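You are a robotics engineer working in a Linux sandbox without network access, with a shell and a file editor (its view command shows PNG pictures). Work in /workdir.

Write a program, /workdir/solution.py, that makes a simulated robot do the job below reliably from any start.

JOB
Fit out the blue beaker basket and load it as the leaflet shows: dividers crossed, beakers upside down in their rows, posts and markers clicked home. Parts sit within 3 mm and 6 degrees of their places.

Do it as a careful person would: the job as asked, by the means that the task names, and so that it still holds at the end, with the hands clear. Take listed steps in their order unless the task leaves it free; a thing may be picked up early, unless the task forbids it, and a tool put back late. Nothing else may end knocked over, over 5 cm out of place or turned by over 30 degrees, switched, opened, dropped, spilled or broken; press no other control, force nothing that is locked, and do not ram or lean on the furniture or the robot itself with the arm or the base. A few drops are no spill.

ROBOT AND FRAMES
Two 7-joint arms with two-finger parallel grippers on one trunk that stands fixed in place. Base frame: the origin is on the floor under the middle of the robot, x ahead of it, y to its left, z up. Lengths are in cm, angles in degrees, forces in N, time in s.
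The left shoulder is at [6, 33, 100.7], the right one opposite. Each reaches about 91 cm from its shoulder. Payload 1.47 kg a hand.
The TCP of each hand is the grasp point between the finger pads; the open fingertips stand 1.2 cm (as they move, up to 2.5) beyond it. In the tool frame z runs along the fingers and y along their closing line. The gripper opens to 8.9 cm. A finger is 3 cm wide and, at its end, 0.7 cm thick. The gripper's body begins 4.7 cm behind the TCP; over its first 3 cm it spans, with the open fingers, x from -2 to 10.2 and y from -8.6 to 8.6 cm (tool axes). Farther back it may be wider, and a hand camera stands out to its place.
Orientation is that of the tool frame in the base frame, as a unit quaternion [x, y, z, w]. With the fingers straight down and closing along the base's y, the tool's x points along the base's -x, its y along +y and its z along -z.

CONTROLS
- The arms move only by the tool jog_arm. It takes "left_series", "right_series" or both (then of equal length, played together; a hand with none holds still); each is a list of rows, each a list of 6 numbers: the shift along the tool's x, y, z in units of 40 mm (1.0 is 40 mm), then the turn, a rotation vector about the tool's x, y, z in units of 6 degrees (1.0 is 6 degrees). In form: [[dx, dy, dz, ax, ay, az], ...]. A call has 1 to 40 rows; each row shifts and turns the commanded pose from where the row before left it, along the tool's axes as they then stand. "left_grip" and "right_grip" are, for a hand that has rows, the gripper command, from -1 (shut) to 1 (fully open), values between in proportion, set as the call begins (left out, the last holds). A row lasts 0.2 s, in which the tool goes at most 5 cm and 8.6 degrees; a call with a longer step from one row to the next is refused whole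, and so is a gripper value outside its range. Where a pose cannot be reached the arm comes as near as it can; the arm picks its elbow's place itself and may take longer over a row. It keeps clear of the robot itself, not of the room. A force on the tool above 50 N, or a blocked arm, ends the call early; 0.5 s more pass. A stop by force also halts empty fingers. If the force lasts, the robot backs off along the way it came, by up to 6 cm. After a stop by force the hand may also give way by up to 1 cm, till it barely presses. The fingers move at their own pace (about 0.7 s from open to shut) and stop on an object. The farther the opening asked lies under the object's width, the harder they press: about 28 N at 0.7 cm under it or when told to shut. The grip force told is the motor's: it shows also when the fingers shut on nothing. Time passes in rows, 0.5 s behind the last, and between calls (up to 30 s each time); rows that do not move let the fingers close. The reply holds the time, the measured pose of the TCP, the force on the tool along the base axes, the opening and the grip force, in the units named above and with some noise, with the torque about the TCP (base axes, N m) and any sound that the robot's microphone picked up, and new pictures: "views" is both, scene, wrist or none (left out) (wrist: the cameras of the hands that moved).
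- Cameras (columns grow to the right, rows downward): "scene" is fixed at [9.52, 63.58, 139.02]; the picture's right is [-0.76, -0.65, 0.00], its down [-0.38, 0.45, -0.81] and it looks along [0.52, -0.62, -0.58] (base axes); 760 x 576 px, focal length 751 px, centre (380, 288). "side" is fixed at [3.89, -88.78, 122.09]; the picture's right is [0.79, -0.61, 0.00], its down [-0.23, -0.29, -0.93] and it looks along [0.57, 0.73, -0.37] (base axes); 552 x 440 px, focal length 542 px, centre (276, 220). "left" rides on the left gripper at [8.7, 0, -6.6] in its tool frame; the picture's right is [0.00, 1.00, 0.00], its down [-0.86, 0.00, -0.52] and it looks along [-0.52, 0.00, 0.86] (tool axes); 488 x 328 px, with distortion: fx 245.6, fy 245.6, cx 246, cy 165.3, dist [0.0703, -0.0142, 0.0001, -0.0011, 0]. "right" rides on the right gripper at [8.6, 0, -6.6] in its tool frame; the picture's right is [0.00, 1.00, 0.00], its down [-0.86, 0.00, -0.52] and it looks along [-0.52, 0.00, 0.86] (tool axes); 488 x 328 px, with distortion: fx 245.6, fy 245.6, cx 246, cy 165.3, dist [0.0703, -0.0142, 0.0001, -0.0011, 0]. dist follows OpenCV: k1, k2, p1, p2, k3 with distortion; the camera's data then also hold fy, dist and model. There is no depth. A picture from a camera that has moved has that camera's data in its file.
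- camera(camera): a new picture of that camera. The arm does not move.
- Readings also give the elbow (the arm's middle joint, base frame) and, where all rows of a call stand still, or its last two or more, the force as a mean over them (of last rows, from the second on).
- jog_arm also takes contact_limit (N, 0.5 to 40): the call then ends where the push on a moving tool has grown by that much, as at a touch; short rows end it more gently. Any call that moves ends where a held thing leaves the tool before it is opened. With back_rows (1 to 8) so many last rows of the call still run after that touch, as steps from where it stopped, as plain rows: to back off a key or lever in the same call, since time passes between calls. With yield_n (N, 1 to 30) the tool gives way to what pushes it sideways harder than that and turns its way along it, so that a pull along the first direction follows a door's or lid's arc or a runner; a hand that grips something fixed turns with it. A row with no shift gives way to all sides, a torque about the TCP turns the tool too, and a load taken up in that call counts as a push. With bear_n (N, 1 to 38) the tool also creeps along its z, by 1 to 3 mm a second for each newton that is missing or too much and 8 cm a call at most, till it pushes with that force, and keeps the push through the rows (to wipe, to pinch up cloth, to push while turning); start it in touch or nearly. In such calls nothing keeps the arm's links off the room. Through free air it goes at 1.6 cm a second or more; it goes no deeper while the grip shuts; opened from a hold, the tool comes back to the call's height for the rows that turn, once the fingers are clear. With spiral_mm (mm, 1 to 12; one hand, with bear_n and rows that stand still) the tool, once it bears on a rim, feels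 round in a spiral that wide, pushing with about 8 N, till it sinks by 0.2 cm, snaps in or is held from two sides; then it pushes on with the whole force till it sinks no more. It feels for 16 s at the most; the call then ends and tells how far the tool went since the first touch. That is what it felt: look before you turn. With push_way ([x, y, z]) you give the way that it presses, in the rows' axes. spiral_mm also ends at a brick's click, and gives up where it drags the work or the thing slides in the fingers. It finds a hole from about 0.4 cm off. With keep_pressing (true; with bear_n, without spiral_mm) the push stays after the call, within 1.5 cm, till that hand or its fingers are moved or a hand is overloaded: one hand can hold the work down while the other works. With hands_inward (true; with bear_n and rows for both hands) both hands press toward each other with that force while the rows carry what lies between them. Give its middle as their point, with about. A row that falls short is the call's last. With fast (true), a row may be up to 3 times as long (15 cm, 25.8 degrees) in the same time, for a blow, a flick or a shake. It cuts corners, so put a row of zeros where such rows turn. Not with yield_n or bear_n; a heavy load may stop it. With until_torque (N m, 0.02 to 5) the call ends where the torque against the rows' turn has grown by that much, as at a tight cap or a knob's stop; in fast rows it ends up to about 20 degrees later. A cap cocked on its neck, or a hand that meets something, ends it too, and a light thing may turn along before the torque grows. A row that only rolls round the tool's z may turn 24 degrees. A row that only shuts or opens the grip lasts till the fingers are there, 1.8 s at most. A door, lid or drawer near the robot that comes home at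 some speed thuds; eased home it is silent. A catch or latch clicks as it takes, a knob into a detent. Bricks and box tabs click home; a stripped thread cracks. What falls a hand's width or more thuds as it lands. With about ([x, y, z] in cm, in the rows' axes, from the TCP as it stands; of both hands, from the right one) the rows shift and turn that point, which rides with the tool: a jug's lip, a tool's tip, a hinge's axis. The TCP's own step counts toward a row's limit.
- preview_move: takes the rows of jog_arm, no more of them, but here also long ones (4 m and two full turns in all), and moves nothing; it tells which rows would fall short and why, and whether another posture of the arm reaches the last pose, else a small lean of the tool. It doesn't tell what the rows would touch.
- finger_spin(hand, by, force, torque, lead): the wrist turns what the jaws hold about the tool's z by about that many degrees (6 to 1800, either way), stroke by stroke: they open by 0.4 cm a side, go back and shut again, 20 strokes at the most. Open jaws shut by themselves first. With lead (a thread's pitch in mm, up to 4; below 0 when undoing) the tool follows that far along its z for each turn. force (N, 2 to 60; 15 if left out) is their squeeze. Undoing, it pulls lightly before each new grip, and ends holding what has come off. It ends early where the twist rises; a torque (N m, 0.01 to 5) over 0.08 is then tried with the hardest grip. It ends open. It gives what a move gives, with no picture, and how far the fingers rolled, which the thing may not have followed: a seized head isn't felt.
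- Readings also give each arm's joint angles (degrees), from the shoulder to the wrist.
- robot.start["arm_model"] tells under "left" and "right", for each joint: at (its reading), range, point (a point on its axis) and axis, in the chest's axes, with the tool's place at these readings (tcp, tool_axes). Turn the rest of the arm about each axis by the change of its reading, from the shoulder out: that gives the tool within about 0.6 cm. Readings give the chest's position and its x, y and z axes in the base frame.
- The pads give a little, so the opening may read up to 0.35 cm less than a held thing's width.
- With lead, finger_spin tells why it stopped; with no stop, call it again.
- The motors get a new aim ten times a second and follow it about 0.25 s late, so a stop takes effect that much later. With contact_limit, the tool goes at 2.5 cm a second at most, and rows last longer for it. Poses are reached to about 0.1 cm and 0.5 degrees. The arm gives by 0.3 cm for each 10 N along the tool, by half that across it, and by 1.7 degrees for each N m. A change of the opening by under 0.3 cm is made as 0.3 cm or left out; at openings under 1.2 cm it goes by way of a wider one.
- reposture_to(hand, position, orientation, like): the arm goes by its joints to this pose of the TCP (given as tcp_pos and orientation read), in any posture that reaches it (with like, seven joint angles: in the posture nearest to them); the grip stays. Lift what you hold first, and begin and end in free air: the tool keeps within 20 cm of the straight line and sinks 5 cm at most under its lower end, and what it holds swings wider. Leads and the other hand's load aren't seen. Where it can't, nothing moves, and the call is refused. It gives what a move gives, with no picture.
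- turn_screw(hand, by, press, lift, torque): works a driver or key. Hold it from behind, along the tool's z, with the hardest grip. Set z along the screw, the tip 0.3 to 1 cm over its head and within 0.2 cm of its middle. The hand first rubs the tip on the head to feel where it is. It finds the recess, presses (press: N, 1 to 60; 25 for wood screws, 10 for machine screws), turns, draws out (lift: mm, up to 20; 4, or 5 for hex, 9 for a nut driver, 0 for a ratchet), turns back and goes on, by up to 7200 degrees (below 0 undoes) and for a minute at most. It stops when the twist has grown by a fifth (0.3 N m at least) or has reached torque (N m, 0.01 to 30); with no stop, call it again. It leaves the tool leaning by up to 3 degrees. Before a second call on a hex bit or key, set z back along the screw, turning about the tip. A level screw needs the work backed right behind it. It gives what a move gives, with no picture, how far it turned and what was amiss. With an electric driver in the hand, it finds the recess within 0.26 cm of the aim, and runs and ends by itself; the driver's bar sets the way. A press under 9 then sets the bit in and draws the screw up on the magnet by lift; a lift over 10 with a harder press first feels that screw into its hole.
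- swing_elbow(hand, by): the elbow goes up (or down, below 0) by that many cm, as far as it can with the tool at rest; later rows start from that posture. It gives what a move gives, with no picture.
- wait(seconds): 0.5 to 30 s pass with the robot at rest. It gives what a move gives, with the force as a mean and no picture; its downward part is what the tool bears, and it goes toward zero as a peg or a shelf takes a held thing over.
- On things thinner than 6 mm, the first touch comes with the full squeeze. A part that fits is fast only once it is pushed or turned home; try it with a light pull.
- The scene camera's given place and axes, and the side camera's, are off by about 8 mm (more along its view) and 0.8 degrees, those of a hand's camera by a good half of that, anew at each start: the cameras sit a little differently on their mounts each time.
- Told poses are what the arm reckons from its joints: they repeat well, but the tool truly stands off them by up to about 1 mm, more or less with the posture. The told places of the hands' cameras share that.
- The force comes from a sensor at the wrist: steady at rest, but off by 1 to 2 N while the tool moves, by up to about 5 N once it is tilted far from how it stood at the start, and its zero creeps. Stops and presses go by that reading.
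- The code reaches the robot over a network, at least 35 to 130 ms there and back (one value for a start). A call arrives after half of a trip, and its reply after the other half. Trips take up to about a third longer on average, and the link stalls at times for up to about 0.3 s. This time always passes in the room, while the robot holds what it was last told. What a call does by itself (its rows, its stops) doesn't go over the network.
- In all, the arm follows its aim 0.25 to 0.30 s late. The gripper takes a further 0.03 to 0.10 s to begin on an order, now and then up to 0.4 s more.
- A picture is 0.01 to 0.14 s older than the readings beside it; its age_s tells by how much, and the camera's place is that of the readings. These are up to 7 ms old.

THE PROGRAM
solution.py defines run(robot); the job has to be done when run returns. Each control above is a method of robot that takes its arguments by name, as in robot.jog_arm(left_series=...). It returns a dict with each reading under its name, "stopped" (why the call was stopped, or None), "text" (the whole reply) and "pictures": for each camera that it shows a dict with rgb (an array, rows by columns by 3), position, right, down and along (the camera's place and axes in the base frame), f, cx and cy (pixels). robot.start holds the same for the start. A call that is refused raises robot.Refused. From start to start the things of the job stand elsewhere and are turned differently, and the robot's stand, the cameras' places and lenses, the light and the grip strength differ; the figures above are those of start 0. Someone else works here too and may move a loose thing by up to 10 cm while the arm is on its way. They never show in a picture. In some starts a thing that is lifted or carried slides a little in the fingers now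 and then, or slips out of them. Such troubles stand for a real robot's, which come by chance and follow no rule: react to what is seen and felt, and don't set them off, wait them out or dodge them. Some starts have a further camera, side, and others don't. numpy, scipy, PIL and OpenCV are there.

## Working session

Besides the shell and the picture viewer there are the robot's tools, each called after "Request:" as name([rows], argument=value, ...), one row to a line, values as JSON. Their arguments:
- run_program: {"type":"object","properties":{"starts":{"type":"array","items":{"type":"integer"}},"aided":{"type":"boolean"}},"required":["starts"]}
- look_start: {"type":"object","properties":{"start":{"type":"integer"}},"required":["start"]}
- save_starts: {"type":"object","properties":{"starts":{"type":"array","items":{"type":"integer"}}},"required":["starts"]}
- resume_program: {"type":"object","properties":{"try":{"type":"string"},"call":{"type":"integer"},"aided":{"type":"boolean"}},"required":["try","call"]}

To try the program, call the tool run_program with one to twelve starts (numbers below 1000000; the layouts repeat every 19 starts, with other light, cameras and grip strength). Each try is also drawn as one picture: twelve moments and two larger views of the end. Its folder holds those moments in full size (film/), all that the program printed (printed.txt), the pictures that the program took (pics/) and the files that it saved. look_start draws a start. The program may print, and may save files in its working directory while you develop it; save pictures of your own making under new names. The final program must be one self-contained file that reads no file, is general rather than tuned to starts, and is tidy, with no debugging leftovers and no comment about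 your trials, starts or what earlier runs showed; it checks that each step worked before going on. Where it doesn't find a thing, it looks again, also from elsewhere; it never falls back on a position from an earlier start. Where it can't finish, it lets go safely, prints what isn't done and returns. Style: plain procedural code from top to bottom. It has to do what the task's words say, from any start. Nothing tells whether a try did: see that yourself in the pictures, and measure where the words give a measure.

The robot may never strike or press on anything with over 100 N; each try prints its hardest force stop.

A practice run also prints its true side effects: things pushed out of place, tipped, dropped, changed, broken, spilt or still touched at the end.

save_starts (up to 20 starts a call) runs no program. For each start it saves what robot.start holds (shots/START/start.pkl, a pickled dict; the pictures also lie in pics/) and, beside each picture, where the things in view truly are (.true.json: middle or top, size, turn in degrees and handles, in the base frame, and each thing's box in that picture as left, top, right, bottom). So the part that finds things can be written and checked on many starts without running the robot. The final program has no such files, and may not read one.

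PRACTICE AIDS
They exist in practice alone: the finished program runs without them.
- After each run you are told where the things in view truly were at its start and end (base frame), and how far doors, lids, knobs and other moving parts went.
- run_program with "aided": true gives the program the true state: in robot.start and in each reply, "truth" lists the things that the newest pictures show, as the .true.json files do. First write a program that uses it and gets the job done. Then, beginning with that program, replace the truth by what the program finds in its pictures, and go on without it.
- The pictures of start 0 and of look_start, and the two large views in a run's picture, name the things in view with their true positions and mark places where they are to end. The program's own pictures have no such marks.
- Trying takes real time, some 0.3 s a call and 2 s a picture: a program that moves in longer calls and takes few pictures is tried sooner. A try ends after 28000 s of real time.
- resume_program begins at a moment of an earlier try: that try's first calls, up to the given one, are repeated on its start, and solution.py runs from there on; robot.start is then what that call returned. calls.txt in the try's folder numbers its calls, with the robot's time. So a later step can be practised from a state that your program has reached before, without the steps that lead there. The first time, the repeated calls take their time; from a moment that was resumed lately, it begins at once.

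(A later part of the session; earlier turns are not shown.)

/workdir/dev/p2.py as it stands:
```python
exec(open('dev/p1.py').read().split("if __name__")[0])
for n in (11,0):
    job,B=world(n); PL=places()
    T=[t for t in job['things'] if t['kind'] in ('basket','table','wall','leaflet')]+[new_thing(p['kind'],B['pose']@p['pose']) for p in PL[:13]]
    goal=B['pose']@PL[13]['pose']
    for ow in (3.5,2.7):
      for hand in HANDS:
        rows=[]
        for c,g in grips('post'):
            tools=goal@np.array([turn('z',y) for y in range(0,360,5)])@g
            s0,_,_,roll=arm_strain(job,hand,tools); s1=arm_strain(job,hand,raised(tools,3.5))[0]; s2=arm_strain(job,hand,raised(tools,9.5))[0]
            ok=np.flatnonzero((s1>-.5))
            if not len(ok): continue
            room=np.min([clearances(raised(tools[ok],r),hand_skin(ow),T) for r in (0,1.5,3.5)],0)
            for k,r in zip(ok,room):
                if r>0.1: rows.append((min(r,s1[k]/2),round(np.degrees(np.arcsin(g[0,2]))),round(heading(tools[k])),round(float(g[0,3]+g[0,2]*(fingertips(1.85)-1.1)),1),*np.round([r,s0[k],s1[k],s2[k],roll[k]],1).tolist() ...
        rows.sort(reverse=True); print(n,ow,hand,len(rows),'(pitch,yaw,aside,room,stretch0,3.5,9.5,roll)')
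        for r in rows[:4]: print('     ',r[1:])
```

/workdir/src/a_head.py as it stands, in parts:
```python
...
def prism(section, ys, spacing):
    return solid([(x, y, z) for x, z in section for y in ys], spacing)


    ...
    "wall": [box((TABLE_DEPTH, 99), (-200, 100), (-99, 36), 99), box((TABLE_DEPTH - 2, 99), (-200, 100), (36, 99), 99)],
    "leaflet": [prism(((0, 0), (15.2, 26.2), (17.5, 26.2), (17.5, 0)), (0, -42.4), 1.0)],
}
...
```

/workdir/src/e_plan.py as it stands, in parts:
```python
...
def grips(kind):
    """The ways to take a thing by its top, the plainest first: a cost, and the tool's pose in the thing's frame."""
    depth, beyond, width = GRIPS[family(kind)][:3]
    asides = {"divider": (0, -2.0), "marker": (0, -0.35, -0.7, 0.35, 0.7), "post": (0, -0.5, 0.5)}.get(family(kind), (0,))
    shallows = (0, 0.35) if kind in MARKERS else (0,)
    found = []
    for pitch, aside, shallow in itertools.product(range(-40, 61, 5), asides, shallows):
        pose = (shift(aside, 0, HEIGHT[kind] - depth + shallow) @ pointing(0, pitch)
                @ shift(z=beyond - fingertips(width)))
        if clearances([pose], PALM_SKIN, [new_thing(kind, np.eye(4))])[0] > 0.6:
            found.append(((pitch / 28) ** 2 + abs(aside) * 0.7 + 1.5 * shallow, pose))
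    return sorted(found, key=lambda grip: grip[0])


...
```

```bash
cd /workdir && python - <<'EOF'
s=open('/workdir/src/a_head.py').read()
s=s.replace('''"leaflet": [prism(((0, 0), (15.2, 26.2), (17.5, 26.2), (17.5, 0)), (0, -42.4), 1.0)],''','''"leaflet": [prism(((0, 0), (15.2, 26.2), (16.0, 26.2), (0.8, 0)), (0, -42.4), 1.0),
                prism(((16.5, 0), (15.2, 26.2), (18.5, 26.2), (18.5, 0)), (0, -42.4), 1.0)],''')
open('/workdir/src/a_head.py','w').write(s)
EOF
sed -i 's/range(-40, 61, 5)/range(-55, 61, 5)/' src/e_plan.py; sed -i 's/for ow in (3.5,2.7)/for ow in (3.0,)/; s/rows\[:4\]/rows[:8]/' dev/p2.py; python dev/p2.py
```

```text
11 3.0 left 93 (pitch,yaw,aside,room,stretch0,3.5,9.5,roll)
      (45, -45, -0.5, 0.4, 1.1, 1.2, 1.0, 343.3)
      (-45, 135, 0.5, 0.4, 1.1, 1.2, 1.0, 163.3)
      (-50, 150, 0.5, 0.4, 2.4, 2.7, 2.6, 182.4)
      (-55, 155, 0.5, 0.4, 3.0, 3.3, 3.4, 189.1)
      (-55, 140, 0.5, 0.4, 2.9, 3.3, 3.4, 169.1)
      (50, -40, -0.5, 0.4, 2.3, 2.5, 2.4, 349.4)
      (-50, 140, 0.5, 0.4, 2.3, 2.5, 2.4, 169.4)
      (-45, 150, 0.5, 0.4, 1.5, 1.7, 1.4, 182.3)
11 3.0 right 111 (pitch,yaw,aside,room,stretch0,3.5,9.5,roll)
      (45, -45, -0.5, 0.4, 2.8, 2.7, 2.1, 286.4)
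      (-45, 135, 0.5, 0.4, 2.8, 2.7, 2.1, 106.4)
      (30, -40, -0.5, 0.4, 2.1, 1.7, 0.8, 295.9)
      (40, -45, -0.5, 0.4, 2.3, 2.1, 1.4, 287.7)
      (-40, 135, 0.5, 0.4, 2.3, 2.1, 1.4, 107.7)
      (-50, 150, 0.5, 0.4, 7.6, 7.6, 7.2, 122.0)
      (-55, 155, 0.5, 0.4, 9.4, 9.6, 9.4, 126.9)
      (-55, 140, 0.5, 0.4, 5.2, 5.3, 5.0, 109.5)
0 3.0 left 124 (pitch,yaw,aside,room,stretch0,3.5,9.5,roll)
      (-50, 115, 0.5, 0.6, 1.8, 1.9, 1.7, 143.2)
      (-50, 110, 0.5, 0.7, 1.0, 1.1, 0.8, 137.1)
      (-50, 120, 0.5, 0.5, 2.5, 2.6, 2.4, 149.5)
      (-45, 120, 0.5, 0.5, 1.5, 1.6, 1.2, 150.1)
      (-45, 115, 0.5, 0.6, 0.9, 0.9, 0.5, 144.0)
      (45, -45, -0.5, 0.4, 2.7, 2.8, 2.5, 349.0)
      (-45, 135, 0.5, 0.4, 2.7, 2.8, 2.5, 169.0)
      (40, -45, -0.5, 0.4, 1.6, 1.6, 1.1, 349.3)
0 3.0 right 176 (pitch,yaw,aside,room,stretch0,3.5,9.5,roll)
      (25, -70, -0.5, 0.7, 1.8, 1.3, 0.1, 268.5)
      (-45, 110, 0.5, 0.7, 1.5, 1.3, 0.6, 82.5)
      (30, -70, -0.5, 0.6, 1.8, 1.4, 0.3, 266.9)
      (-50, 110, 0.5, 0.7, 1.3, 1.2, 0.6, 81.3)
      (-50, 115, 0.5, 0.6, 3.1, 3.0, 2.4, 86.1)
      (-45, 115, 0.5, 0.6, 3.2, 3.0, 2.3, 87.4)
      (-40, 115, 0.5, 0.6, 3.2, 3.0, 2.1, 88.8)
      (30, -65, -0.5, 0.5, 3.0, 2.6, 1.5, 271.9)
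```

```bash
cd /workdir && ls && wc -l src/*.py dev/*.py && cat src/a_head.py
```

```text
dev
pics
runs
shots
solution.py
src
start0
v
  243 src/a_head.py
  208 src/b_move.py
  248 src/c_see.py
  129 src/d_find.py
   73 src/e_plan.py
   57 dev/cal1.py
   25 dev/cal2.py
   13 dev/col1.py
   32 dev/e1.py
   67 dev/e2.py
   25 dev/e3.py
   33 dev/geo.py
   63 dev/lib0.py
   21 dev/meas.py
    9 dev/ml.py
   13 dev/mont.py
   42 dev/off.py
   37 dev/p1.py
   18 dev/p2.py
   29 dev/rec.py
   13 dev/t1.py
   22 dev/t10.py
   10 dev/t11.py
   12 dev/t12.py
    4 dev/t2.py
   31 dev/t3.py
   24 dev/t4.py
   40 dev/t5.py
   16 dev/t6.py
    7 dev/t7.py
   28 dev/t8.py
   22 dev/t9.py
 1614 total
"""Fit out the blue beaker basket and load it as its leaflet shows.

Every thing is modelled as a few convex solids. The same solids serve to find a thing (their outline is
fitted to the edges in the hand cameras' pictures) and to keep the hands clear of it. Lengths are in cm,
angles in degrees, and a pose is a 4 x 4 matrix in the robot's base frame.
"""
import functools
import itertools

import cv2
import numpy as np
from scipy.optimize import least_squares
from scipy.spatial import ConvexHull
from scipy.spatial.transform import Rotation

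HANDS = ("left", "right")
BEAKERS = ("red beaker", "white beaker", "steel beaker")
DIVIDERS = ("white divider", "yellow divider")
MARKERS = ("orange marker", "green marker")

# The basket's frame: origin on the table under the middle of the floor grid, studs toward -x.
FLOOR, WALL_TOP, WALL_IN, WALL_OUT = 0.5, 4.52, 12.13, 12.49
GROOVE, CELL, SOCKET, POST_FOOT = 4.0, 8.05, 13.15, 2.0
STUD_X, STUD_Y, TAB_TOP, STUD_TOP = -13.95, 7.0, 3.0, 4.07

HEIGHT = {"red beaker": 9.5, "white beaker": 8.5, "steel beaker": 7.6, "white divider": 5.4,
          "yellow divider": 5.4, "post": 9.0, "orange marker": 2.35, "green marker": 2.35}
TABLE_DEPTH, TABLE_LENGTH = 44.0, 102.0

# The arm: from the TCP to the wrist's cross link, that link, and from there to the shoulder when stretched.
HAND_LENGTH, WRIST_LINK, STRETCH = 24.7, 7.6, 64.8
FULL_OPEN = 8.9


# ---------------------------------------------------------------- poses

def shift(x=0.0, y=0.0, z=0.0):
    pose = np.eye(4)
    pose[:3, 3] = x, y, z
    return pose


def turn(axis, degrees):
    pose = np.eye(4)
    pose[:3, :3] = Rotation.from_euler(axis, degrees, degrees=True).as_matrix()
    return pose


def nudge(step):
    """The pose for a shift and a rotation vector, given as six numbers."""
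    pose = shift(*step[:3])
    pose[:3, :3] = Rotation.from_rotvec(step[3:6], degrees=True).as_matrix()
    return pose


def as_step(pose):
    return np.r_[pose[:3, 3], Rotation.from_matrix(pose[:3, :3]).as_rotvec(degrees=True)]


def inverse(pose):
    return np.linalg.inv(pose)


def apply(pose, points):
    return np.asarray(points) @ pose[:3, :3].T + pose[:3, 3]


def raised(pose, by):
    return shift(z=by) @ pose


def unit(vectors):
    return vectors / (np.linalg.norm(vectors, axis=-1, keepdims=True) + 1e-12)


def heading(pose):
    """The turn of a pose about the vertical, told by its y axis."""
    return np.degrees(np.arctan2(-pose[0, 1], pose[1, 1]))


def lean(pose):
    return np.degrees(np.arccos(np.clip(pose[2, 2], -1, 1)))


def pointing(yaw, pitch):
    """Fingers down, closing along y; pitched so that the tips lead and the camera trails; then yawed."""
    return turn("z", yaw) @ turn("y", 180 - pitch)


# ---------------------------------------------------------------- shapes

def solid(corners, spacing=0.4):
    """A convex solid: its face planes, and samples along its edges with the normals of the two faces."""
    corners = np.asarray(corners, float)
    hull = ConvexHull(corners)
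    samples = []
    for face, (triangle, neighbours) in enumerate(zip(hull.simplices, hull.neighbors)):
        for k, other in enumerate(neighbours):
            first, second = hull.equations[face, :3], hull.equations[other, :3]
            if other > face and first @ second < 0.99999:
                a, b = corners[np.delete(triangle, k)]
                length = np.linalg.norm(b - a)
                count = max(1, round(np.linalg.norm((b - a) / spacing)))
                samples += [(a + (i + 0.5) / count * (b - a), (b - a) / length, first, second) for i in range(count)]
    return {"planes": np.unique(hull.equations.round(5), axis=0), "edges": np.array(samples),
            "triangles": corners[hull.simplices], "low": corners.min(0), "high": corners.max(0)}


def box(xs, ys, zs, spacing=0.4):
    return solid(list(itertools.product(xs, ys, zs)), spacing)


def revolved(profile, x=0.0, y=0.0, sides=40, spacing=0.3):
    angles = np.arange(sides) * 2 * np.pi / sides
    return solid([(x + r * np.cos(a), y + r * np.sin(a), z) for r, z in profile for a in angles], spacing)


def basket_shape():
    parts = []
    for bar in np.arange(-11, 12, 2):
        across, along = (bar - 0.3, bar + 0.3), (-12, 12)
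        parts += [box(across, along, (0.08, FLOOR), 2 / 3), box(along, across, (0.08, FLOOR), 2 / 3)]
    for side in (-1, 1):
        across, along = (side * WALL_IN, side * WALL_OUT), (-WALL_OUT, WALL_OUT)
        parts += [box(across, along, (0.1, WALL_TOP)), box(along, across, (0.1, WALL_TOP)),
                  box((-14.97, -WALL_OUT), (side * STUD_Y - 1.1, side * STUD_Y + 1.1), (2.35, TAB_TOP), 0.3),
                  revolved([(0.35, TAB_TOP), (0.35, STUD_TOP)], STUD_X, side * STUD_Y, 8)]
        parts += [revolved([(1.2, 0.1), (1.2, WALL_TOP)], side * SOCKET, y, 24)
                  for y in (-SOCKET, SOCKET)]
    return parts


def divider_shape(slots_up):
    outline = [(12.03, 0), (12.03, 5.0), (11.63, 5.4)]
    return [solid([(side * x, y, z if slots_up else 5.4 - z) for x, z in outline
                   for side in (-1, 1) for y in (-0.15, 0.15)], np.array([0.6, 1.0, 0.15]))]


def prism(section, ys, spacing):
    return solid([(x, y, z) for x, z in section for y in ys], spacing)


# The table's origin is its front left corner, the leaflet's the lower left corner of its page.
LEAFLET_PAGE = [prism(((0, 0), (15.2, 26.2), (15.3, 26.2), (0.1, 0)), (0, -42.4), 1.0)]
POST_PEG = [revolved([(0.5, 0), (0.67, 0.2), (0.67, 2.5)], sides=24, spacing=0.15)]
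SHAPES = {
    "basket": basket_shape(),
    "white divider": divider_shape(True),
    "yellow divider": divider_shape(False),
    "post": [revolved([(0.91, 2.5), (0.91, 8.9), (0.82, 9.0)], sides=24, spacing=0.2)],
    "table": [box((0, TABLE_DEPTH), (-TABLE_LENGTH, 0), (-2.0, 0), 1.5)],
    "wall": [box((TABLE_DEPTH, 99), (-200, 100), (-99, 36), 99), box((TABLE_DEPTH - 2, 99), (-200, 100), (36, 99), 99)],
    "leaflet": [prism(((0, 0), (15.2, 26.2), (16.0, 26.2), (0.8, 0)), (0, -42.4), 1.0),
                prism(((16.5, 0), (15.2, 26.2), (18.5, 26.2), (18.5, 0)), (0, -42.4), 1.0)],
}
for name in BEAKERS:
    SHAPES[name] = [revolved([(3.1, 0), (2.28, HEIGHT[name] - 0.15), (2.16, HEIGHT[name])])]
for name in MARKERS:
    SHAPES[name] = [revolved([(0.88, 0), (0.97, 0.12), (0.98, 2.15), (0.8, 2.35)], sides=24, spacing=0.15)]


def new_thing(kind, pose, shape=None):
    return {"kind": kind, "pose": pose, "shape": shape or SHAPES[kind]}


def middle(thing):
    """The middle of a thing, in its own frame."""
    return (np.min([part["low"] for part in thing["shape"]], 0) + np.max([part["high"] for part in thing["shape"]], 0)) / 2


def fingertips(width):
    """How far the fingertips stand beyond the TCP: the fingers swing forward as they close."""
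    return 1.2 + np.sqrt(5.5 ** 2 - (width / 2 - 0.9) ** 2) - 4.2


def finger_shape(width):
    tip, pad = fingertips(width), width / 2
    parts = []
    for side in (-1, 1):
        blade = [(1.25, 0, 0), (1.25, 0.7, 0), (1.5, 0, 0.3), (1.5, 0.7, 0.3), (1.5, 0, 4.0), (1.5, 1.1, 4.0)]
        knuckle = [(1.5, 0.2, 4.0), (1.5, 1.6, 3.9), (1.2, 3.1, 5.5), (1.2, 3.2, 6.7), (1.5, 0.5, 5.5)]
        link = [(0.8, 3.2, 5.6), (0.8, 4.15, 7.6), (0.8, 4.0, 9.5), (0.8, 0.8, 7.0)]
        parts += [solid([(k * x, side * (pad + y), tip - z) for x, y, z in corners for k in (-1, 1)])
                  for corners in (blade, knuckle, link)]
    return parts


def palm_shape():
    """The gripper's body, the box on its back, the camera with its bracket, and the wrist."""
    body = [(k * x, side * y, z) for x, y, z in ((2.0, 3.5, -4.7), (3.4, 5.3, -9.0), (3.8, 4.2, -15.0))
            for k in (-1, 1) for side in (-1, 1)]
    mount = shift(8.7, 0, -6.6) @ turn("y", -31)
    camera = apply(mount, list(itertools.product((-1.5, 1.5), (-1.6, 1.6), (-2.2, 0.9))))
    bracket = [(x, y, z + k) for x, z in ((3.0, -11.5), (9.0, -7.8)) for y in (-0.6, 0.6) for k in (-0.6, 0.6)]
    return [solid(body), box((-6.3, -3.0), (-2.2, 2.2), (-12.5, -7.0)), solid(camera), solid(bracket),
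            revolved([(4.6, -15.0), (4.6, -30.0)], sides=12)]


def skin(parts, spacing=0.9):
    """Points spread over the surface of some solids, their corners and edges included."""
    points = []
    for a, b, c in np.concatenate([part["triangles"] for part in parts]):
        n = int(np.ceil(max(np.linalg.norm(a - b), np.linalg.norm(b - c), np.linalg.norm(c - a)) / spacing))
        points += [(i * a + j * b + (n - i - j) * c) / n for i in range(n + 1) for j in range(n + 1 - i)]
    points = np.r_[np.concatenate([part["triangles"].reshape(-1, 3) for part in parts]), points]
    return points[np.unique(np.round(points / (0.7 * spacing)), axis=0, return_index=True)[1]]


PALM = palm_shape()
PALM_SKIN = np.r_[skin(PALM[:4], 1.1), skin(PALM[4:], 2.0)]


@functools.cache
def hand_skin(width):
    return np.r_[skin(finger_shape(width), 0.7), PALM_SKIN]


def gaps(points, things, far=3.0):
    """For each point, how far it is from the nearest of the things (at most `far`; below 0 inside one)."""
    flat = points.reshape(-1, 3)
    gap = np.full(len(flat), far)
    for thing in things:
        parts = thing["shape"]
        low = np.min([part["low"] for part in parts], 0) - far
        high = np.max([part["high"] for part in parts], 0) + far
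        corners = apply(thing["pose"], list(itertools.product(*zip(low, high))))
        near = np.flatnonzero(flat[:, 2] < corners[:, 2].max())
        near = near[((flat[near, :2] > corners[:, :2].min(0)) & (flat[near, :2] < corners[:, :2].max(0))).all(1)]
        local = apply(inverse(thing["pose"]), flat[near])
        for part in parts:
            close = np.flatnonzero(((local > part["low"] - far) & (local < part["high"] + far)).all(1))
            if len(close):
                distance = (local[close] @ part["planes"][:, :3].T + part["planes"][:, 3]).max(1)
                gap[near[close]] = np.minimum(gap[near[close]], distance)
    return gap.reshape(points.shape[:-1])


def clearances(poses, points, things):
    """For each pose of a body given by its points, its gap to the things."""
    poses = np.asarray(poses)
    placed = points @ poses[:, :3, :3].transpose(0, 2, 1) + poses[:, None, :3, 3]
    return gaps(placed, things).min(1)
```

```bash
cd /workdir && cat src/b_move.py
```

```text
# ---------------------------------------------------------------- moving the arms

def note(job, reply):
    """Keep a reply's readings, and whatever was heard."""
    job["readings"].update(reply)
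    job["heard"] += " " + str(reply.get("heard", ""))
    return reply


def tool(job, hand):
    pose = shift(*job["readings"][hand + "_tcp_pos"])
    pose[:3, :3] = Rotation.from_quat(job["readings"][hand + "_orientation"]).as_matrix()
    return pose


def opening(job, hand):
    return job["readings"][hand + "_width"]


def force(job, hand):
    return np.array(job["readings"][hand + "_ft_force"])


def rows_through(start, poses, step, angle):
    """Rows for jog_arm that lead straight from pose to pose."""
    rows = []
    for goal in poses:
        way = as_step(inverse(start) @ goal)
        count = max(1, int(np.ceil(max(np.linalg.norm(way[:3]) / step, np.linalg.norm(way[3:]) / angle))))
        for k in range(count):
            along = Rotation.from_rotvec(-way[3:] * k / count, degrees=True).apply(way[:3] / count)
            rows.append(np.r_[along / 4, way[3:] / count / 6].tolist())
        start = goal
    return rows


def jog(job, hand, rows, **options):
    return note(job, job["robot"].jog_arm(**{hand + "_series": rows}, **options))


def glide(job, hand, poses, step=3.0, **options):
    """Lead the tool through some poses. Tells why it stopped short, or None."""
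    rows = rows_through(job["aim"][hand], poses, step, 7.0)
    stopped = None
    while rows and not stopped:
        reply = jog(job, hand, rows[:40], **options)
        stopped = reply["stopped"] or ("fell short" if "short" in reply["text"] else None)
        rows = rows[40:]
    job["aim"][hand] = poses[-1]
    miss = as_step(inverse(poses[-1]) @ tool(job, hand))
    off_aim = np.linalg.norm(miss[:3]) > 0.3 or np.linalg.norm(miss[3:]) > 1.2
    if stopped or (off_aim and np.linalg.norm(force(job, hand)) < 4):
        job["aim"][hand] = tool(job, hand)
    return stopped


def set_fingers(job, hand, width):
    jog(job, hand, [[0.0] * 6], **{hand + "_grip": float(np.clip(2 * width / FULL_OPEN - 1, -1, 1))})
    return opening(job, hand)


def in_reach(job, hand, poses):
    """Whether the arm, from its present posture, can follow a path."""
    rows = rows_through(job["aim"][hand], poses, 60.0, 60.0)
    try:
        return "fall short" not in job["robot"].preview_move(**{hand + "_series": rows})["text"]
    except job["robot"].Refused:
        return False


def arm_strain(job, hand, poses):
    """For each pose: how much the arm could still stretch, how far it is from being folded up, the wrist's
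    bearing from the shoulder, and the hand's roll from the stop where its camera faces the shoulder."""
    poses = np.asarray(poses)
    axis = poses[:, :3, 2]
    arm = poses[:, :3, 3] - HAND_LENGTH * axis - job["shoulder"][hand]
    along = (arm * axis).sum(1)
    across = np.linalg.norm(arm - along[:, None] * axis, axis=1)
    span = np.hypot(across - WRIST_LINK, along)
    bearing = np.degrees(np.arctan2(arm[:, 1], arm[:, 0]))
    roll = (np.degrees(np.arctan2(-poses[:, 0, 1], poses[:, 1, 1])) - bearing) % 360
    return STRETCH - span, np.minimum(span - 15, np.hypot(arm[:, 0], arm[:, 1]) - 14), bearing, roll


def arm_cost(job, hand, poses):
    """A penalty for poses near the limits of the arm; infinite beyond them."""
    stretch, fold, _, roll = arm_strain(job, hand, poses)
    to_stop = np.minimum(roll, 360 - roll)
    cost = (0.15 * np.maximum(3 - stretch, 0) ** 2 + 0.02 * np.maximum(8 - fold, 0) ** 2
            + 0.004 * np.maximum(25 - to_stop, 0) ** 2)
    return np.where((stretch < 0.3) | (fold < 0) | (to_stop < 7), np.inf, cost)


def present_roll(job, hand):
    wrist = job["readings"][hand + "_joint angles"][6]
    guess = 180 + wrist if hand == "left" else 180 - wrist
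    roll = arm_strain(job, hand, [job["aim"][hand]])[3][0]
    return roll + 360 * round((guess - roll) / 360)


def route(job, hand, start, start_roll, goal, points, things):
    """A way up, across and down that keeps the hand's points clear of the things, as low as may be.
    The hand rolls the way round that its wrist allows. Gives the poses of the part across, or None."""
    _, _, bearing, roll = arm_strain(job, hand, [start, goal])
    spin = roll[1] - start_roll + bearing[1] - bearing[0]
    tilts = [turn("z", -heading(pose)) @ shift(*-pose[:3, 3]) @ pose for pose in (start, goal)]
    tilt = as_step(inverse(tilts[0]) @ tilts[1])
    count = int(max(np.linalg.norm(goal[:3, 3] - start[:3, 3]) / 2, abs(spin) / 8, np.linalg.norm(tilt) / 8)) + 2
    shares = np.linspace(0, 1, count)
    turned = np.array([turn("z", heading(start) + t * spin) @ tilts[0] @ nudge(t * tilt) for t in shares])
    bow = np.minimum(1, 4 * np.minimum(shares, 1 - shares))
    floor = min(start[2, 3], goal[2, 3])
    for back, rise in sorted(itertools.product((0, 5, 10, 18), np.arange(0, 24, 1.5)), key=lambda o: o[0] + o[1]):
        ends = np.array([start[:3, 3], goal[:3, 3]])
        ends[:, 2] = np.maximum(ends[:, 2], floor + rise)
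        turned[:, :3, 3] = ends[0] + shares[:, None] * (ends[1] - ends[0]) - np.outer(bow, (back, 0, 0))
        room = clearances(turned, points, things)
        wanted = np.minimum(1.3, np.minimum(room[0] + 4 * shares, room[-1] + 4 * (1 - shares)) - 0.05)
        at_ends = clearances([raised(turned[0], 1.5), raised(turned[-1], 1.5)], points, things)
        if (room >= wanted).all() and min(room[0], room[-1]) > 0.2 and (room[[0, -1]] > np.minimum(at_ends - 0.6, 1.2)).all():
            keep = np.unique(np.linspace(0, count - 1, 9 if back else min(9, 2 + int(abs(spin) / 25))).round())
            return [turned[int(k)].copy() for k in keep]
    return None


def load_points(job, hand):
    """The hand's points, with those of what it holds."""
    points = hand_skin(opening(job, hand))
    thing = job["held"][hand]
    if thing is not None:
        points = np.r_[points, apply(thing["in hand"], skin(thing["shape"]))]
    return points


def obstacles(job, *but):
    skip = (*but, *job["held"].values())
    return [thing for thing in job["things"] if not any(thing is other for other in skip)]


def raise_elbow(job, hand):
    """Bring the elbow back over the line from shoulder to wrist, where the wrist has the most room."""
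    elbow = np.array(job["readings"][hand + "_elbow"]) - job["shoulder"][hand]
    bearing = np.radians(arm_strain(job, hand, [job["aim"][hand]])[2][0])
    if abs(elbow[1] * np.cos(bearing) - elbow[0] * np.sin(bearing)) > 6:
        try:
            note(job, job["robot"].swing_elbow(hand=hand, by=20))
            job["aim"][hand] = tool(job, hand)
        except job["robot"].Refused:
            pass


def travel(job, hand, goal):
    """Take the hand to a pose by a clear way. Tells what went wrong, or None."""
    start = job["aim"][hand]
    across = route(job, hand, start, present_roll(job, hand), goal, load_points(job, hand), obstacles(job))
    if across is None:
        return "no clear way"
    if not in_reach(job, hand, across + [goal]):
        return "out of reach"
    for leg in (across[:1], across[1:], [goal]):
        if not np.allclose(leg[-1], job["aim"][hand], atol=0.01):
            stopped = glide(job, hand, leg)
            if stopped:
                return stopped
    return None


def park_pose(job, hand, roll):
    side = 1 if hand == "left" else -1
    place = job["shoulder"][hand] + (27, 14 * side, 4)
    return shift(*place) @ pointing(np.degrees(np.arctan2(14 * side, 27)) + roll, 0)


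def park(job, hand):
    """Draw the hand back to its own side, out of the other's way."""
    roll = float(np.clip(present_roll(job, hand), 35, 325))
    return travel(job, hand, park_pose(job, hand, roll))


def unwind(job, hand, roll):
    """Park the hand and give the arm its plain posture, elbow up."""
    park(job, hand)
    goal = park_pose(job, hand, roll)
    like = [-27, -35, 0, 135, 0, 80, roll - 180 if hand == "left" else 180 - roll]
    try:
        note(job, job["robot"].reposture_to(hand=hand, position=goal[:3, 3].tolist(), like=like,
                                            orientation=Rotation.from_matrix(goal[:3, :3]).as_quat().tolist()))
        job["aim"][hand] = tool(job, hand)
    except job["robot"].Refused:
        pass


def go_and_face(job, hand, point, distance, yaw, pitch=0.0):
    """Aim the hand's camera at a point from about that direction. Tells whether it got there."""
    poses, costs = [], []
    for d_yaw, d_pitch, scale in itertools.product(range(-60, 61, 15), range(-20, 31, 10), (1.0, 0.85, 1.2)):
        pose = pointing(yaw + d_yaw, pitch + d_pitch)
        camera = pose @ job["mount"][hand]
        sight = camera[:3, 2] - 0.08 * camera[:3, 1]
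        poses.append(shift(*(np.asarray(point) - scale * distance * sight - camera[:3, 3])) @ pose)
        costs.append((d_yaw / 30) ** 2 + (d_pitch / 15) ** 2 + 4 * abs(scale - 1))
    costs = costs + arm_cost(job, hand, poses)
    order = [k for k in np.argsort(costs) if np.isfinite(costs[k])]
    points = load_points(job, hand)
    clear = (k for k in order if clearances([poses[k]], points, obstacles(job))[0] > 2.0)
    return any(travel(job, hand, poses[k]) is None for k in itertools.islice(clear, 8))
```

```bash
cd /workdir && cat src/c_see.py
```

```text
# ---------------------------------------------------------------- pictures

# Pictures are balanced so that the table has this colour. A kind's colours are a box in the space of
# log(red / green), log(blue / green) and log(brightness).
TABLE_RGB = (150.0, 170.0, 155.0)
COLOURS = {
    "basket": ((-1.0, 0.25, 3.0), (-0.2, 0.9, 5.2)),
    "red beaker": ((0.75, -0.25, 3.3), (2.0, 0.15, 5.2)),
    "white beaker": ((-0.06, -0.12, 4.8), (0.12, 0.03, 6.0)),
    "steel beaker": ((-0.2, -0.12, 3.7), (0.3, 0.25, 5.5)),
    "white divider": ((-0.05, -0.45, 4.25), (0.14, 0.03, 6.0)),
    "yellow divider": ((0.07, -2.2, 3.8), (0.24, -0.55, 5.4)),
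    "post": ((-0.1, -0.1, 3.0), (0.08, 0.1, 4.3)),
    "orange marker": ((0.33, -1.2, 3.8), (0.75, -0.33, 5.3)),
    "green marker": ((-1.3, -0.8, 3.6), (-0.38, -0.26, 5.1)),
    "table": ((-0.22, -0.16, 4.3), (-0.09, -0.03, 5.6)),
    "fingers": ((-0.15, -0.15, 2.3), (0.15, 0.15, 4.1)),
    "leaflet": ((-0.05, -0.2, 4.8), (0.15, 0.02, 6.0)),
}
SCENERY = ("table", "wall", "stand")


def told_pose(shot):
    pose = shift(*shot["position"])
    pose[:3, :3] = Rotation.from_matrix(np.array([shot["right"], shot["down"], shot["along"]]).T).as_matrix()
    return pose


def new_picture(job, camera, shot):
    picture = {"camera": camera, "raw": cv2.GaussianBlur(shot["rgb"].astype(np.float32), (0, 0), 0.6),
               "focal": np.array([shot["f"], shot.get("fy", shot["f"])]), "centre": np.array([shot["cx"], shot["cy"]]),
               "dist": shot.get("dist", np.zeros(5)), "pose": told_pose(shot), "own": []}
    if camera in HANDS:
        picture["tool"] = tool(job, camera)
        picture["own"] = [new_thing("fingers", picture["tool"], finger_shape(opening(job, camera)))]
    develop(job, picture)
    return picture


def develop(job, picture):
    """Apply what is known of a picture's camera: its colour balance and its place on the hand."""
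    picture["rgb"] = picture["raw"] * np.float32(job["balance"].get(picture["camera"], 1.0))
    if "tool" in picture:
        picture["pose"] = picture["tool"] @ job["mount"][picture["camera"]]


def snap(job, camera):
    reply = note(job, job["robot"].camera(camera=camera))
    return new_picture(job, camera, reply["pictures"][camera])


def flatten(points):
    """Points in a camera's frame, projected onto the plane at distance 1."""
    return points[..., :2] / np.where(points[..., 2:] > 1, points[..., 2:], 1e-3)


def colours(picture, flat, image="rgb"):
    """The colours at some projected points; NaN outside the picture."""
    k1, k2, p1, p2, k3 = picture["dist"]
    x, y = np.clip(flat.reshape(-1, 2), -1.3, 1.3).T
    r = x * x + y * y
    swell = 1 + r * (k1 + r * (k2 + r * k3))
    bent = np.c_[x * swell + 2 * p1 * x * y + p2 * (r + 2 * x * x), y * swell + p1 * (r + 2 * y * y) + 2 * p2 * x * y]
    pixels = np.zeros((len(x) // 1000 + 1, 1000, 2), np.float32)
    pixels.reshape(-1, 2)[:len(x)] = bent * picture["focal"] + picture["centre"]
    found = cv2.remap(picture[image], pixels, None, cv2.INTER_LINEAR, borderValue=(np.nan,) * 3)
    return found.reshape(-1, 3)[:len(x)].reshape(flat.shape[:-1] + (3,))


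def colours_at(picture, points, image="rgb"):
    return colours(picture, flatten(apply(inverse(picture["pose"]), points)), image)


def tint(rgb):
    red, green, blue = np.moveaxis(np.log(rgb + 10), -1, 0)
    return np.stack([red - green, blue - green, np.log(rgb.mean(-1) + 10)], -1)


def likeness(kind, rgb):
    """From 0 to 1, how well some colours suit a kind of thing."""
    low, high = COLOURS[kind]
    tints = tint(rgb)
    excess = np.maximum(np.maximum(low - tints, tints - high), 0) / (0.07, 0.07, 0.2)
    return np.nan_to_num(1 / (1 + (excess ** 2).sum(-1)))


def contrast(first, second):
    """From 0 to 1, how clearly two colours differ; a change of hue counts for more than a shadow."""
    step = (((tint(first) - tint(second)) * (2.0, 2.0, 1.0)) ** 2).sum(-1)
    return np.nan_to_num(step / (step + 0.04))


def hidden(points, picture, things, owners=None):
    """Which points are covered by the camera's own fingers or by things. A solid doesn't cover what it owns."""
    covered = np.zeros(len(points), bool)
    eye = picture["pose"][:3, 3]
    for thing in things + picture["own"]:
        if thing["kind"] in SCENERY:
            continue
        margin = 0.15 if any(thing is own for own in picture["own"]) else 0.08
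        to_local = inverse(thing["pose"])
        local, local_eye = apply(to_local, points), apply(to_local, eye)
        sight = unit(local - local_eye)
        for part in thing["shape"]:
            to_centre = (part["low"] + part["high"]) / 2 - local_eye
            radius = np.linalg.norm(part["high"] - part["low"]) / 2 + margin
            near = ~covered & (to_centre @ to_centre - (sight @ to_centre) ** 2 < radius ** 2)
            near = np.flatnonzero(near if owners is None else near & (owners != id(part)))
            if len(near):
                at_point = local[near] @ part["planes"][:, :3].T + part["planes"][:, 3] - margin
                at_eye = part["planes"][:, :3] @ local_eye + part["planes"][:, 3] - margin
                crossing = at_point / (at_point - at_eye + 1e-12)
                enters = np.where(at_point > 0, np.where(at_eye > 0, np.inf, crossing), 0).max(1)
                leaves = np.where((at_point <= 0) & (at_eye > 0), crossing, 1).min(1)
                covered[near] = enters < leaves
    return covered


def silhouettes(edges, eyes):
    """Which edge samples lie on a solid's outline from which eye, and the outward normal there."""
    point, _, first, second = np.moveaxis(edges, 1, 0)
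    facing_first = eyes @ first.T - (point * first).sum(1)
    facing_second = eyes @ second.T - (point * second).sum(1)
    eye, sample = np.nonzero(facing_first * facing_second < 0)
    outward = (np.abs(facing_second[eye, sample, None]) * first[sample]
               + np.abs(facing_first[eye, sample, None]) * second[sample])
    return eye, sample, unit(outward)


def outline(thing, picture, things):
    """The visible samples of a thing's outline: points, tangents and outward normals, in the base frame."""
    edges = np.concatenate([part["edges"] for part in thing["shape"]])
    owners = np.concatenate([np.full(len(part["edges"]), id(part)) for part in thing["shape"]])
    _, sample, outward = silhouettes(edges, apply(inverse(thing["pose"]), picture["pose"][:3, 3])[None])
    points = apply(thing["pose"], edges[sample, 0])
    seen = np.isfinite(colours_at(picture, points)[:, 0])
    seen[seen] = ~hidden(points[seen], picture, [other for other in things if other is not thing])
    seen[seen] = ~hidden(points[seen], {**picture, "own": []}, [thing], owners[sample][seen])
    axes = thing["pose"][:3, :3].T
    return points[seen], edges[sample[seen], 1] @ axes, outward[seen] @ axes


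def measure(thing, picture, things, reach):
    """Find the edge near each sample of a thing's outline. Gives the samples' points, their outward normals scaled
    to pixels per cm, how many pixels outward the edge lies, and how good an edge it is."""
    points, tangents, outward = outline(thing, picture, things)
    local = apply(inverse(picture["pose"]), points)
    flat, focal = flatten(local), picture["focal"][0]
    normal = (outward @ picture["pose"][:3, :3])[:, :2]
    scale = focal / (local[:, 2] * np.linalg.norm(normal, axis=1))
    along = flatten(local + 0.1 * tangents @ picture["pose"][:3, :3]) - flat
    steps = np.arange(-reach - 2, reach + 2.1, 0.5)
    line = flat[:, None] + unit(normal)[:, None] * steps[:, None] / focal
    profile = np.mean([colours(picture, line + k * along[:, None]) for k in (-1, 0, 1)], 0)
    slope = np.nan_to_num(np.linalg.norm(profile[:, 4:] - profile[:, :-4], axis=2))
    before, peak, after = slope[:, 1:-3], slope[:, 2:-2], slope[:, 3:-1]
    inner, outer = profile[:, :-8], profile[:, 8:]
    good = (peak > before) * (peak >= after) * likeness(thing["kind"], inner) * contrast(inner, outer) * peak / (peak + 5)
    offsets = steps[4:-4] + 0.25 * (after - before) / np.maximum(2 * peak - before - after, 1e-6)
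    best = np.arange(len(points)), (good / (1 + (steps[4:-4] / reach) ** 2 * 3)).argmax(1)
    return points, outward * scale[:, None], np.clip(offsets[best], -reach, reach), good[best]


def solve(rows, offsets, weights, spread, drift, width):
    """A robust least-squares step for some parameters, each held to its first value by its spread."""
    free = spread > 0
    rows, stiffness = rows[:, free], 1 / spread[free] ** 2
    step = np.zeros(free.sum())
    for _ in range(6):
        trust = weights / (1 + ((offsets - rows @ step) / width) ** 2) ** 2
        step = np.linalg.solve((rows.T * trust) @ rows + np.diag(stiffness),
                               (rows.T * trust) @ offsets - stiffness * drift[free])
    whole = np.zeros(len(spread))
    whole[free] = step
    return whole


def leverage(frame, points, normals):
    """How the outline's offsets change with a shift and a turn (in degrees) along a frame's axes."""
    normals = normals @ frame[:3, :3]
    return np.c_[normals, np.radians(np.cross(apply(inverse(frame), points), normals))]


def fit(thing, pictures, things, spread, reaches=(5, 3, 2, 2), frame=None):
    """Move a thing until its outline lies on the pictures' edges. `spread` tells how far it may be expected to shift
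    and turn along the axes of `frame` (the base's axes at its middle, if left out). Gives the quality of the match."""
    frame = shift(*apply(thing["pose"], middle(thing))) if frame is None else frame
    first, drift = thing["pose"], np.zeros(6)
    for reach in reaches:
        points, normals, offsets, good = map(np.concatenate, zip(*[measure(thing, p, things, reach) for p in pictures]))
        drift += solve(leverage(frame, points, normals), offsets, good, np.array(spread, float), drift, 0.45 * reach)
        thing["pose"] = frame @ nudge(drift) @ inverse(frame) @ first
    return quality(thing, pictures, things)


def quality(thing, pictures, things):
    """The share of a thing's visible outline that lies on a good edge."""
    _, _, offsets, good = map(np.concatenate, zip(*[measure(thing, p, things, 2) for p in pictures]))
    return float((np.minimum(good / 0.5, 1) / (1 + (offsets / 1.2) ** 4)).sum() / (len(good) + 8))


def evidence(thing, poses, pictures, things, probe):
    """For each of many poses, how well the pictures show the thing there: its colour `probe` cm inside
    the outline, and another colour as far outside."""
    edges = np.concatenate([part["edges"] for part in thing["shape"]])
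    edges = edges[np.random.default_rng(0).permutation(len(edges))[:300]]
    total, views = np.zeros(len(poses)), np.zeros(len(poses))
    centres = poses[:, :3, :3] @ middle(thing) + poses[:, :3, 3]
    for picture in pictures:
        seen = np.isfinite(colours_at(picture, centres)[:, 0])
        seen[seen] = ~hidden(centres[seen], picture, things)
        seen = np.flatnonzero(seen)
        for chunk in np.array_split(seen, len(seen) // 3000 + 1) if len(seen) else ():
            local = inverse(picture["pose"]) @ poses[chunk]
            eye, sample, outward = silhouettes(edges, -np.einsum("nij,ni->nj", local[:, :3, :3], local[:, :3, 3]))
            sparse = sample < len(edges) * 40 * len(chunk) / len(sample)
            eye, sample, outward = eye[sparse], sample[sparse], outward[sparse]
            inner, outer = (colours(picture, flatten(np.einsum("nij,nj->ni", local[eye, :3, :3], edges[sample, 0] + k * outward)
                                                     + local[eye, :3, 3])) for k in (-probe, probe))
            value = likeness(thing["kind"], inner) * contrast(inner, outer)
            shown = np.bincount(eye, np.isfinite(inner[:, 0]), len(chunk)) / np.maximum(np.bincount(eye, None, len(chunk)), 1)
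            total[chunk] += np.bincount(eye, value, len(chunk)) / np.maximum(np.bincount(eye, None, len(chunk)), 1)
            views[chunk] += shown
    return total / (views + 0.5)


def around(pose, half, step, turns=(0,), rises=(0,)):
    """Poses on a level grid about a pose, each turned about the vertical and raised in several ways."""
    line = np.arange(-round(half / step), round(half / step) + 1) * step
    shifts = np.array(list(itertools.product(line, line, rises)))
    poses = np.tile([turn("z", angle) @ pose for angle in turns], (len(shifts), 1, 1, 1))
    poses[:, :, :3, 3] = (pose[:3, 3] + shifts)[:, None]
    return poses.reshape(-1, 4, 4)


def peaks(poses, scores, apart, count):
    """The best few of some poses, no two of them closer than `apart`."""
    scores, found = scores.copy(), []
    while len(found) < count and len(scores) and scores.max() > 0:
        found.append(poses[scores.argmax()])
        scores[np.linalg.norm(poses[:, :3, 3] - found[-1][:3, 3], axis=1) < apart] = 0
    return found


def best_pose(thing, poses, pictures, things, probe):
    return poses[evidence(thing, poses, pictures, things, probe).argmax()]
```

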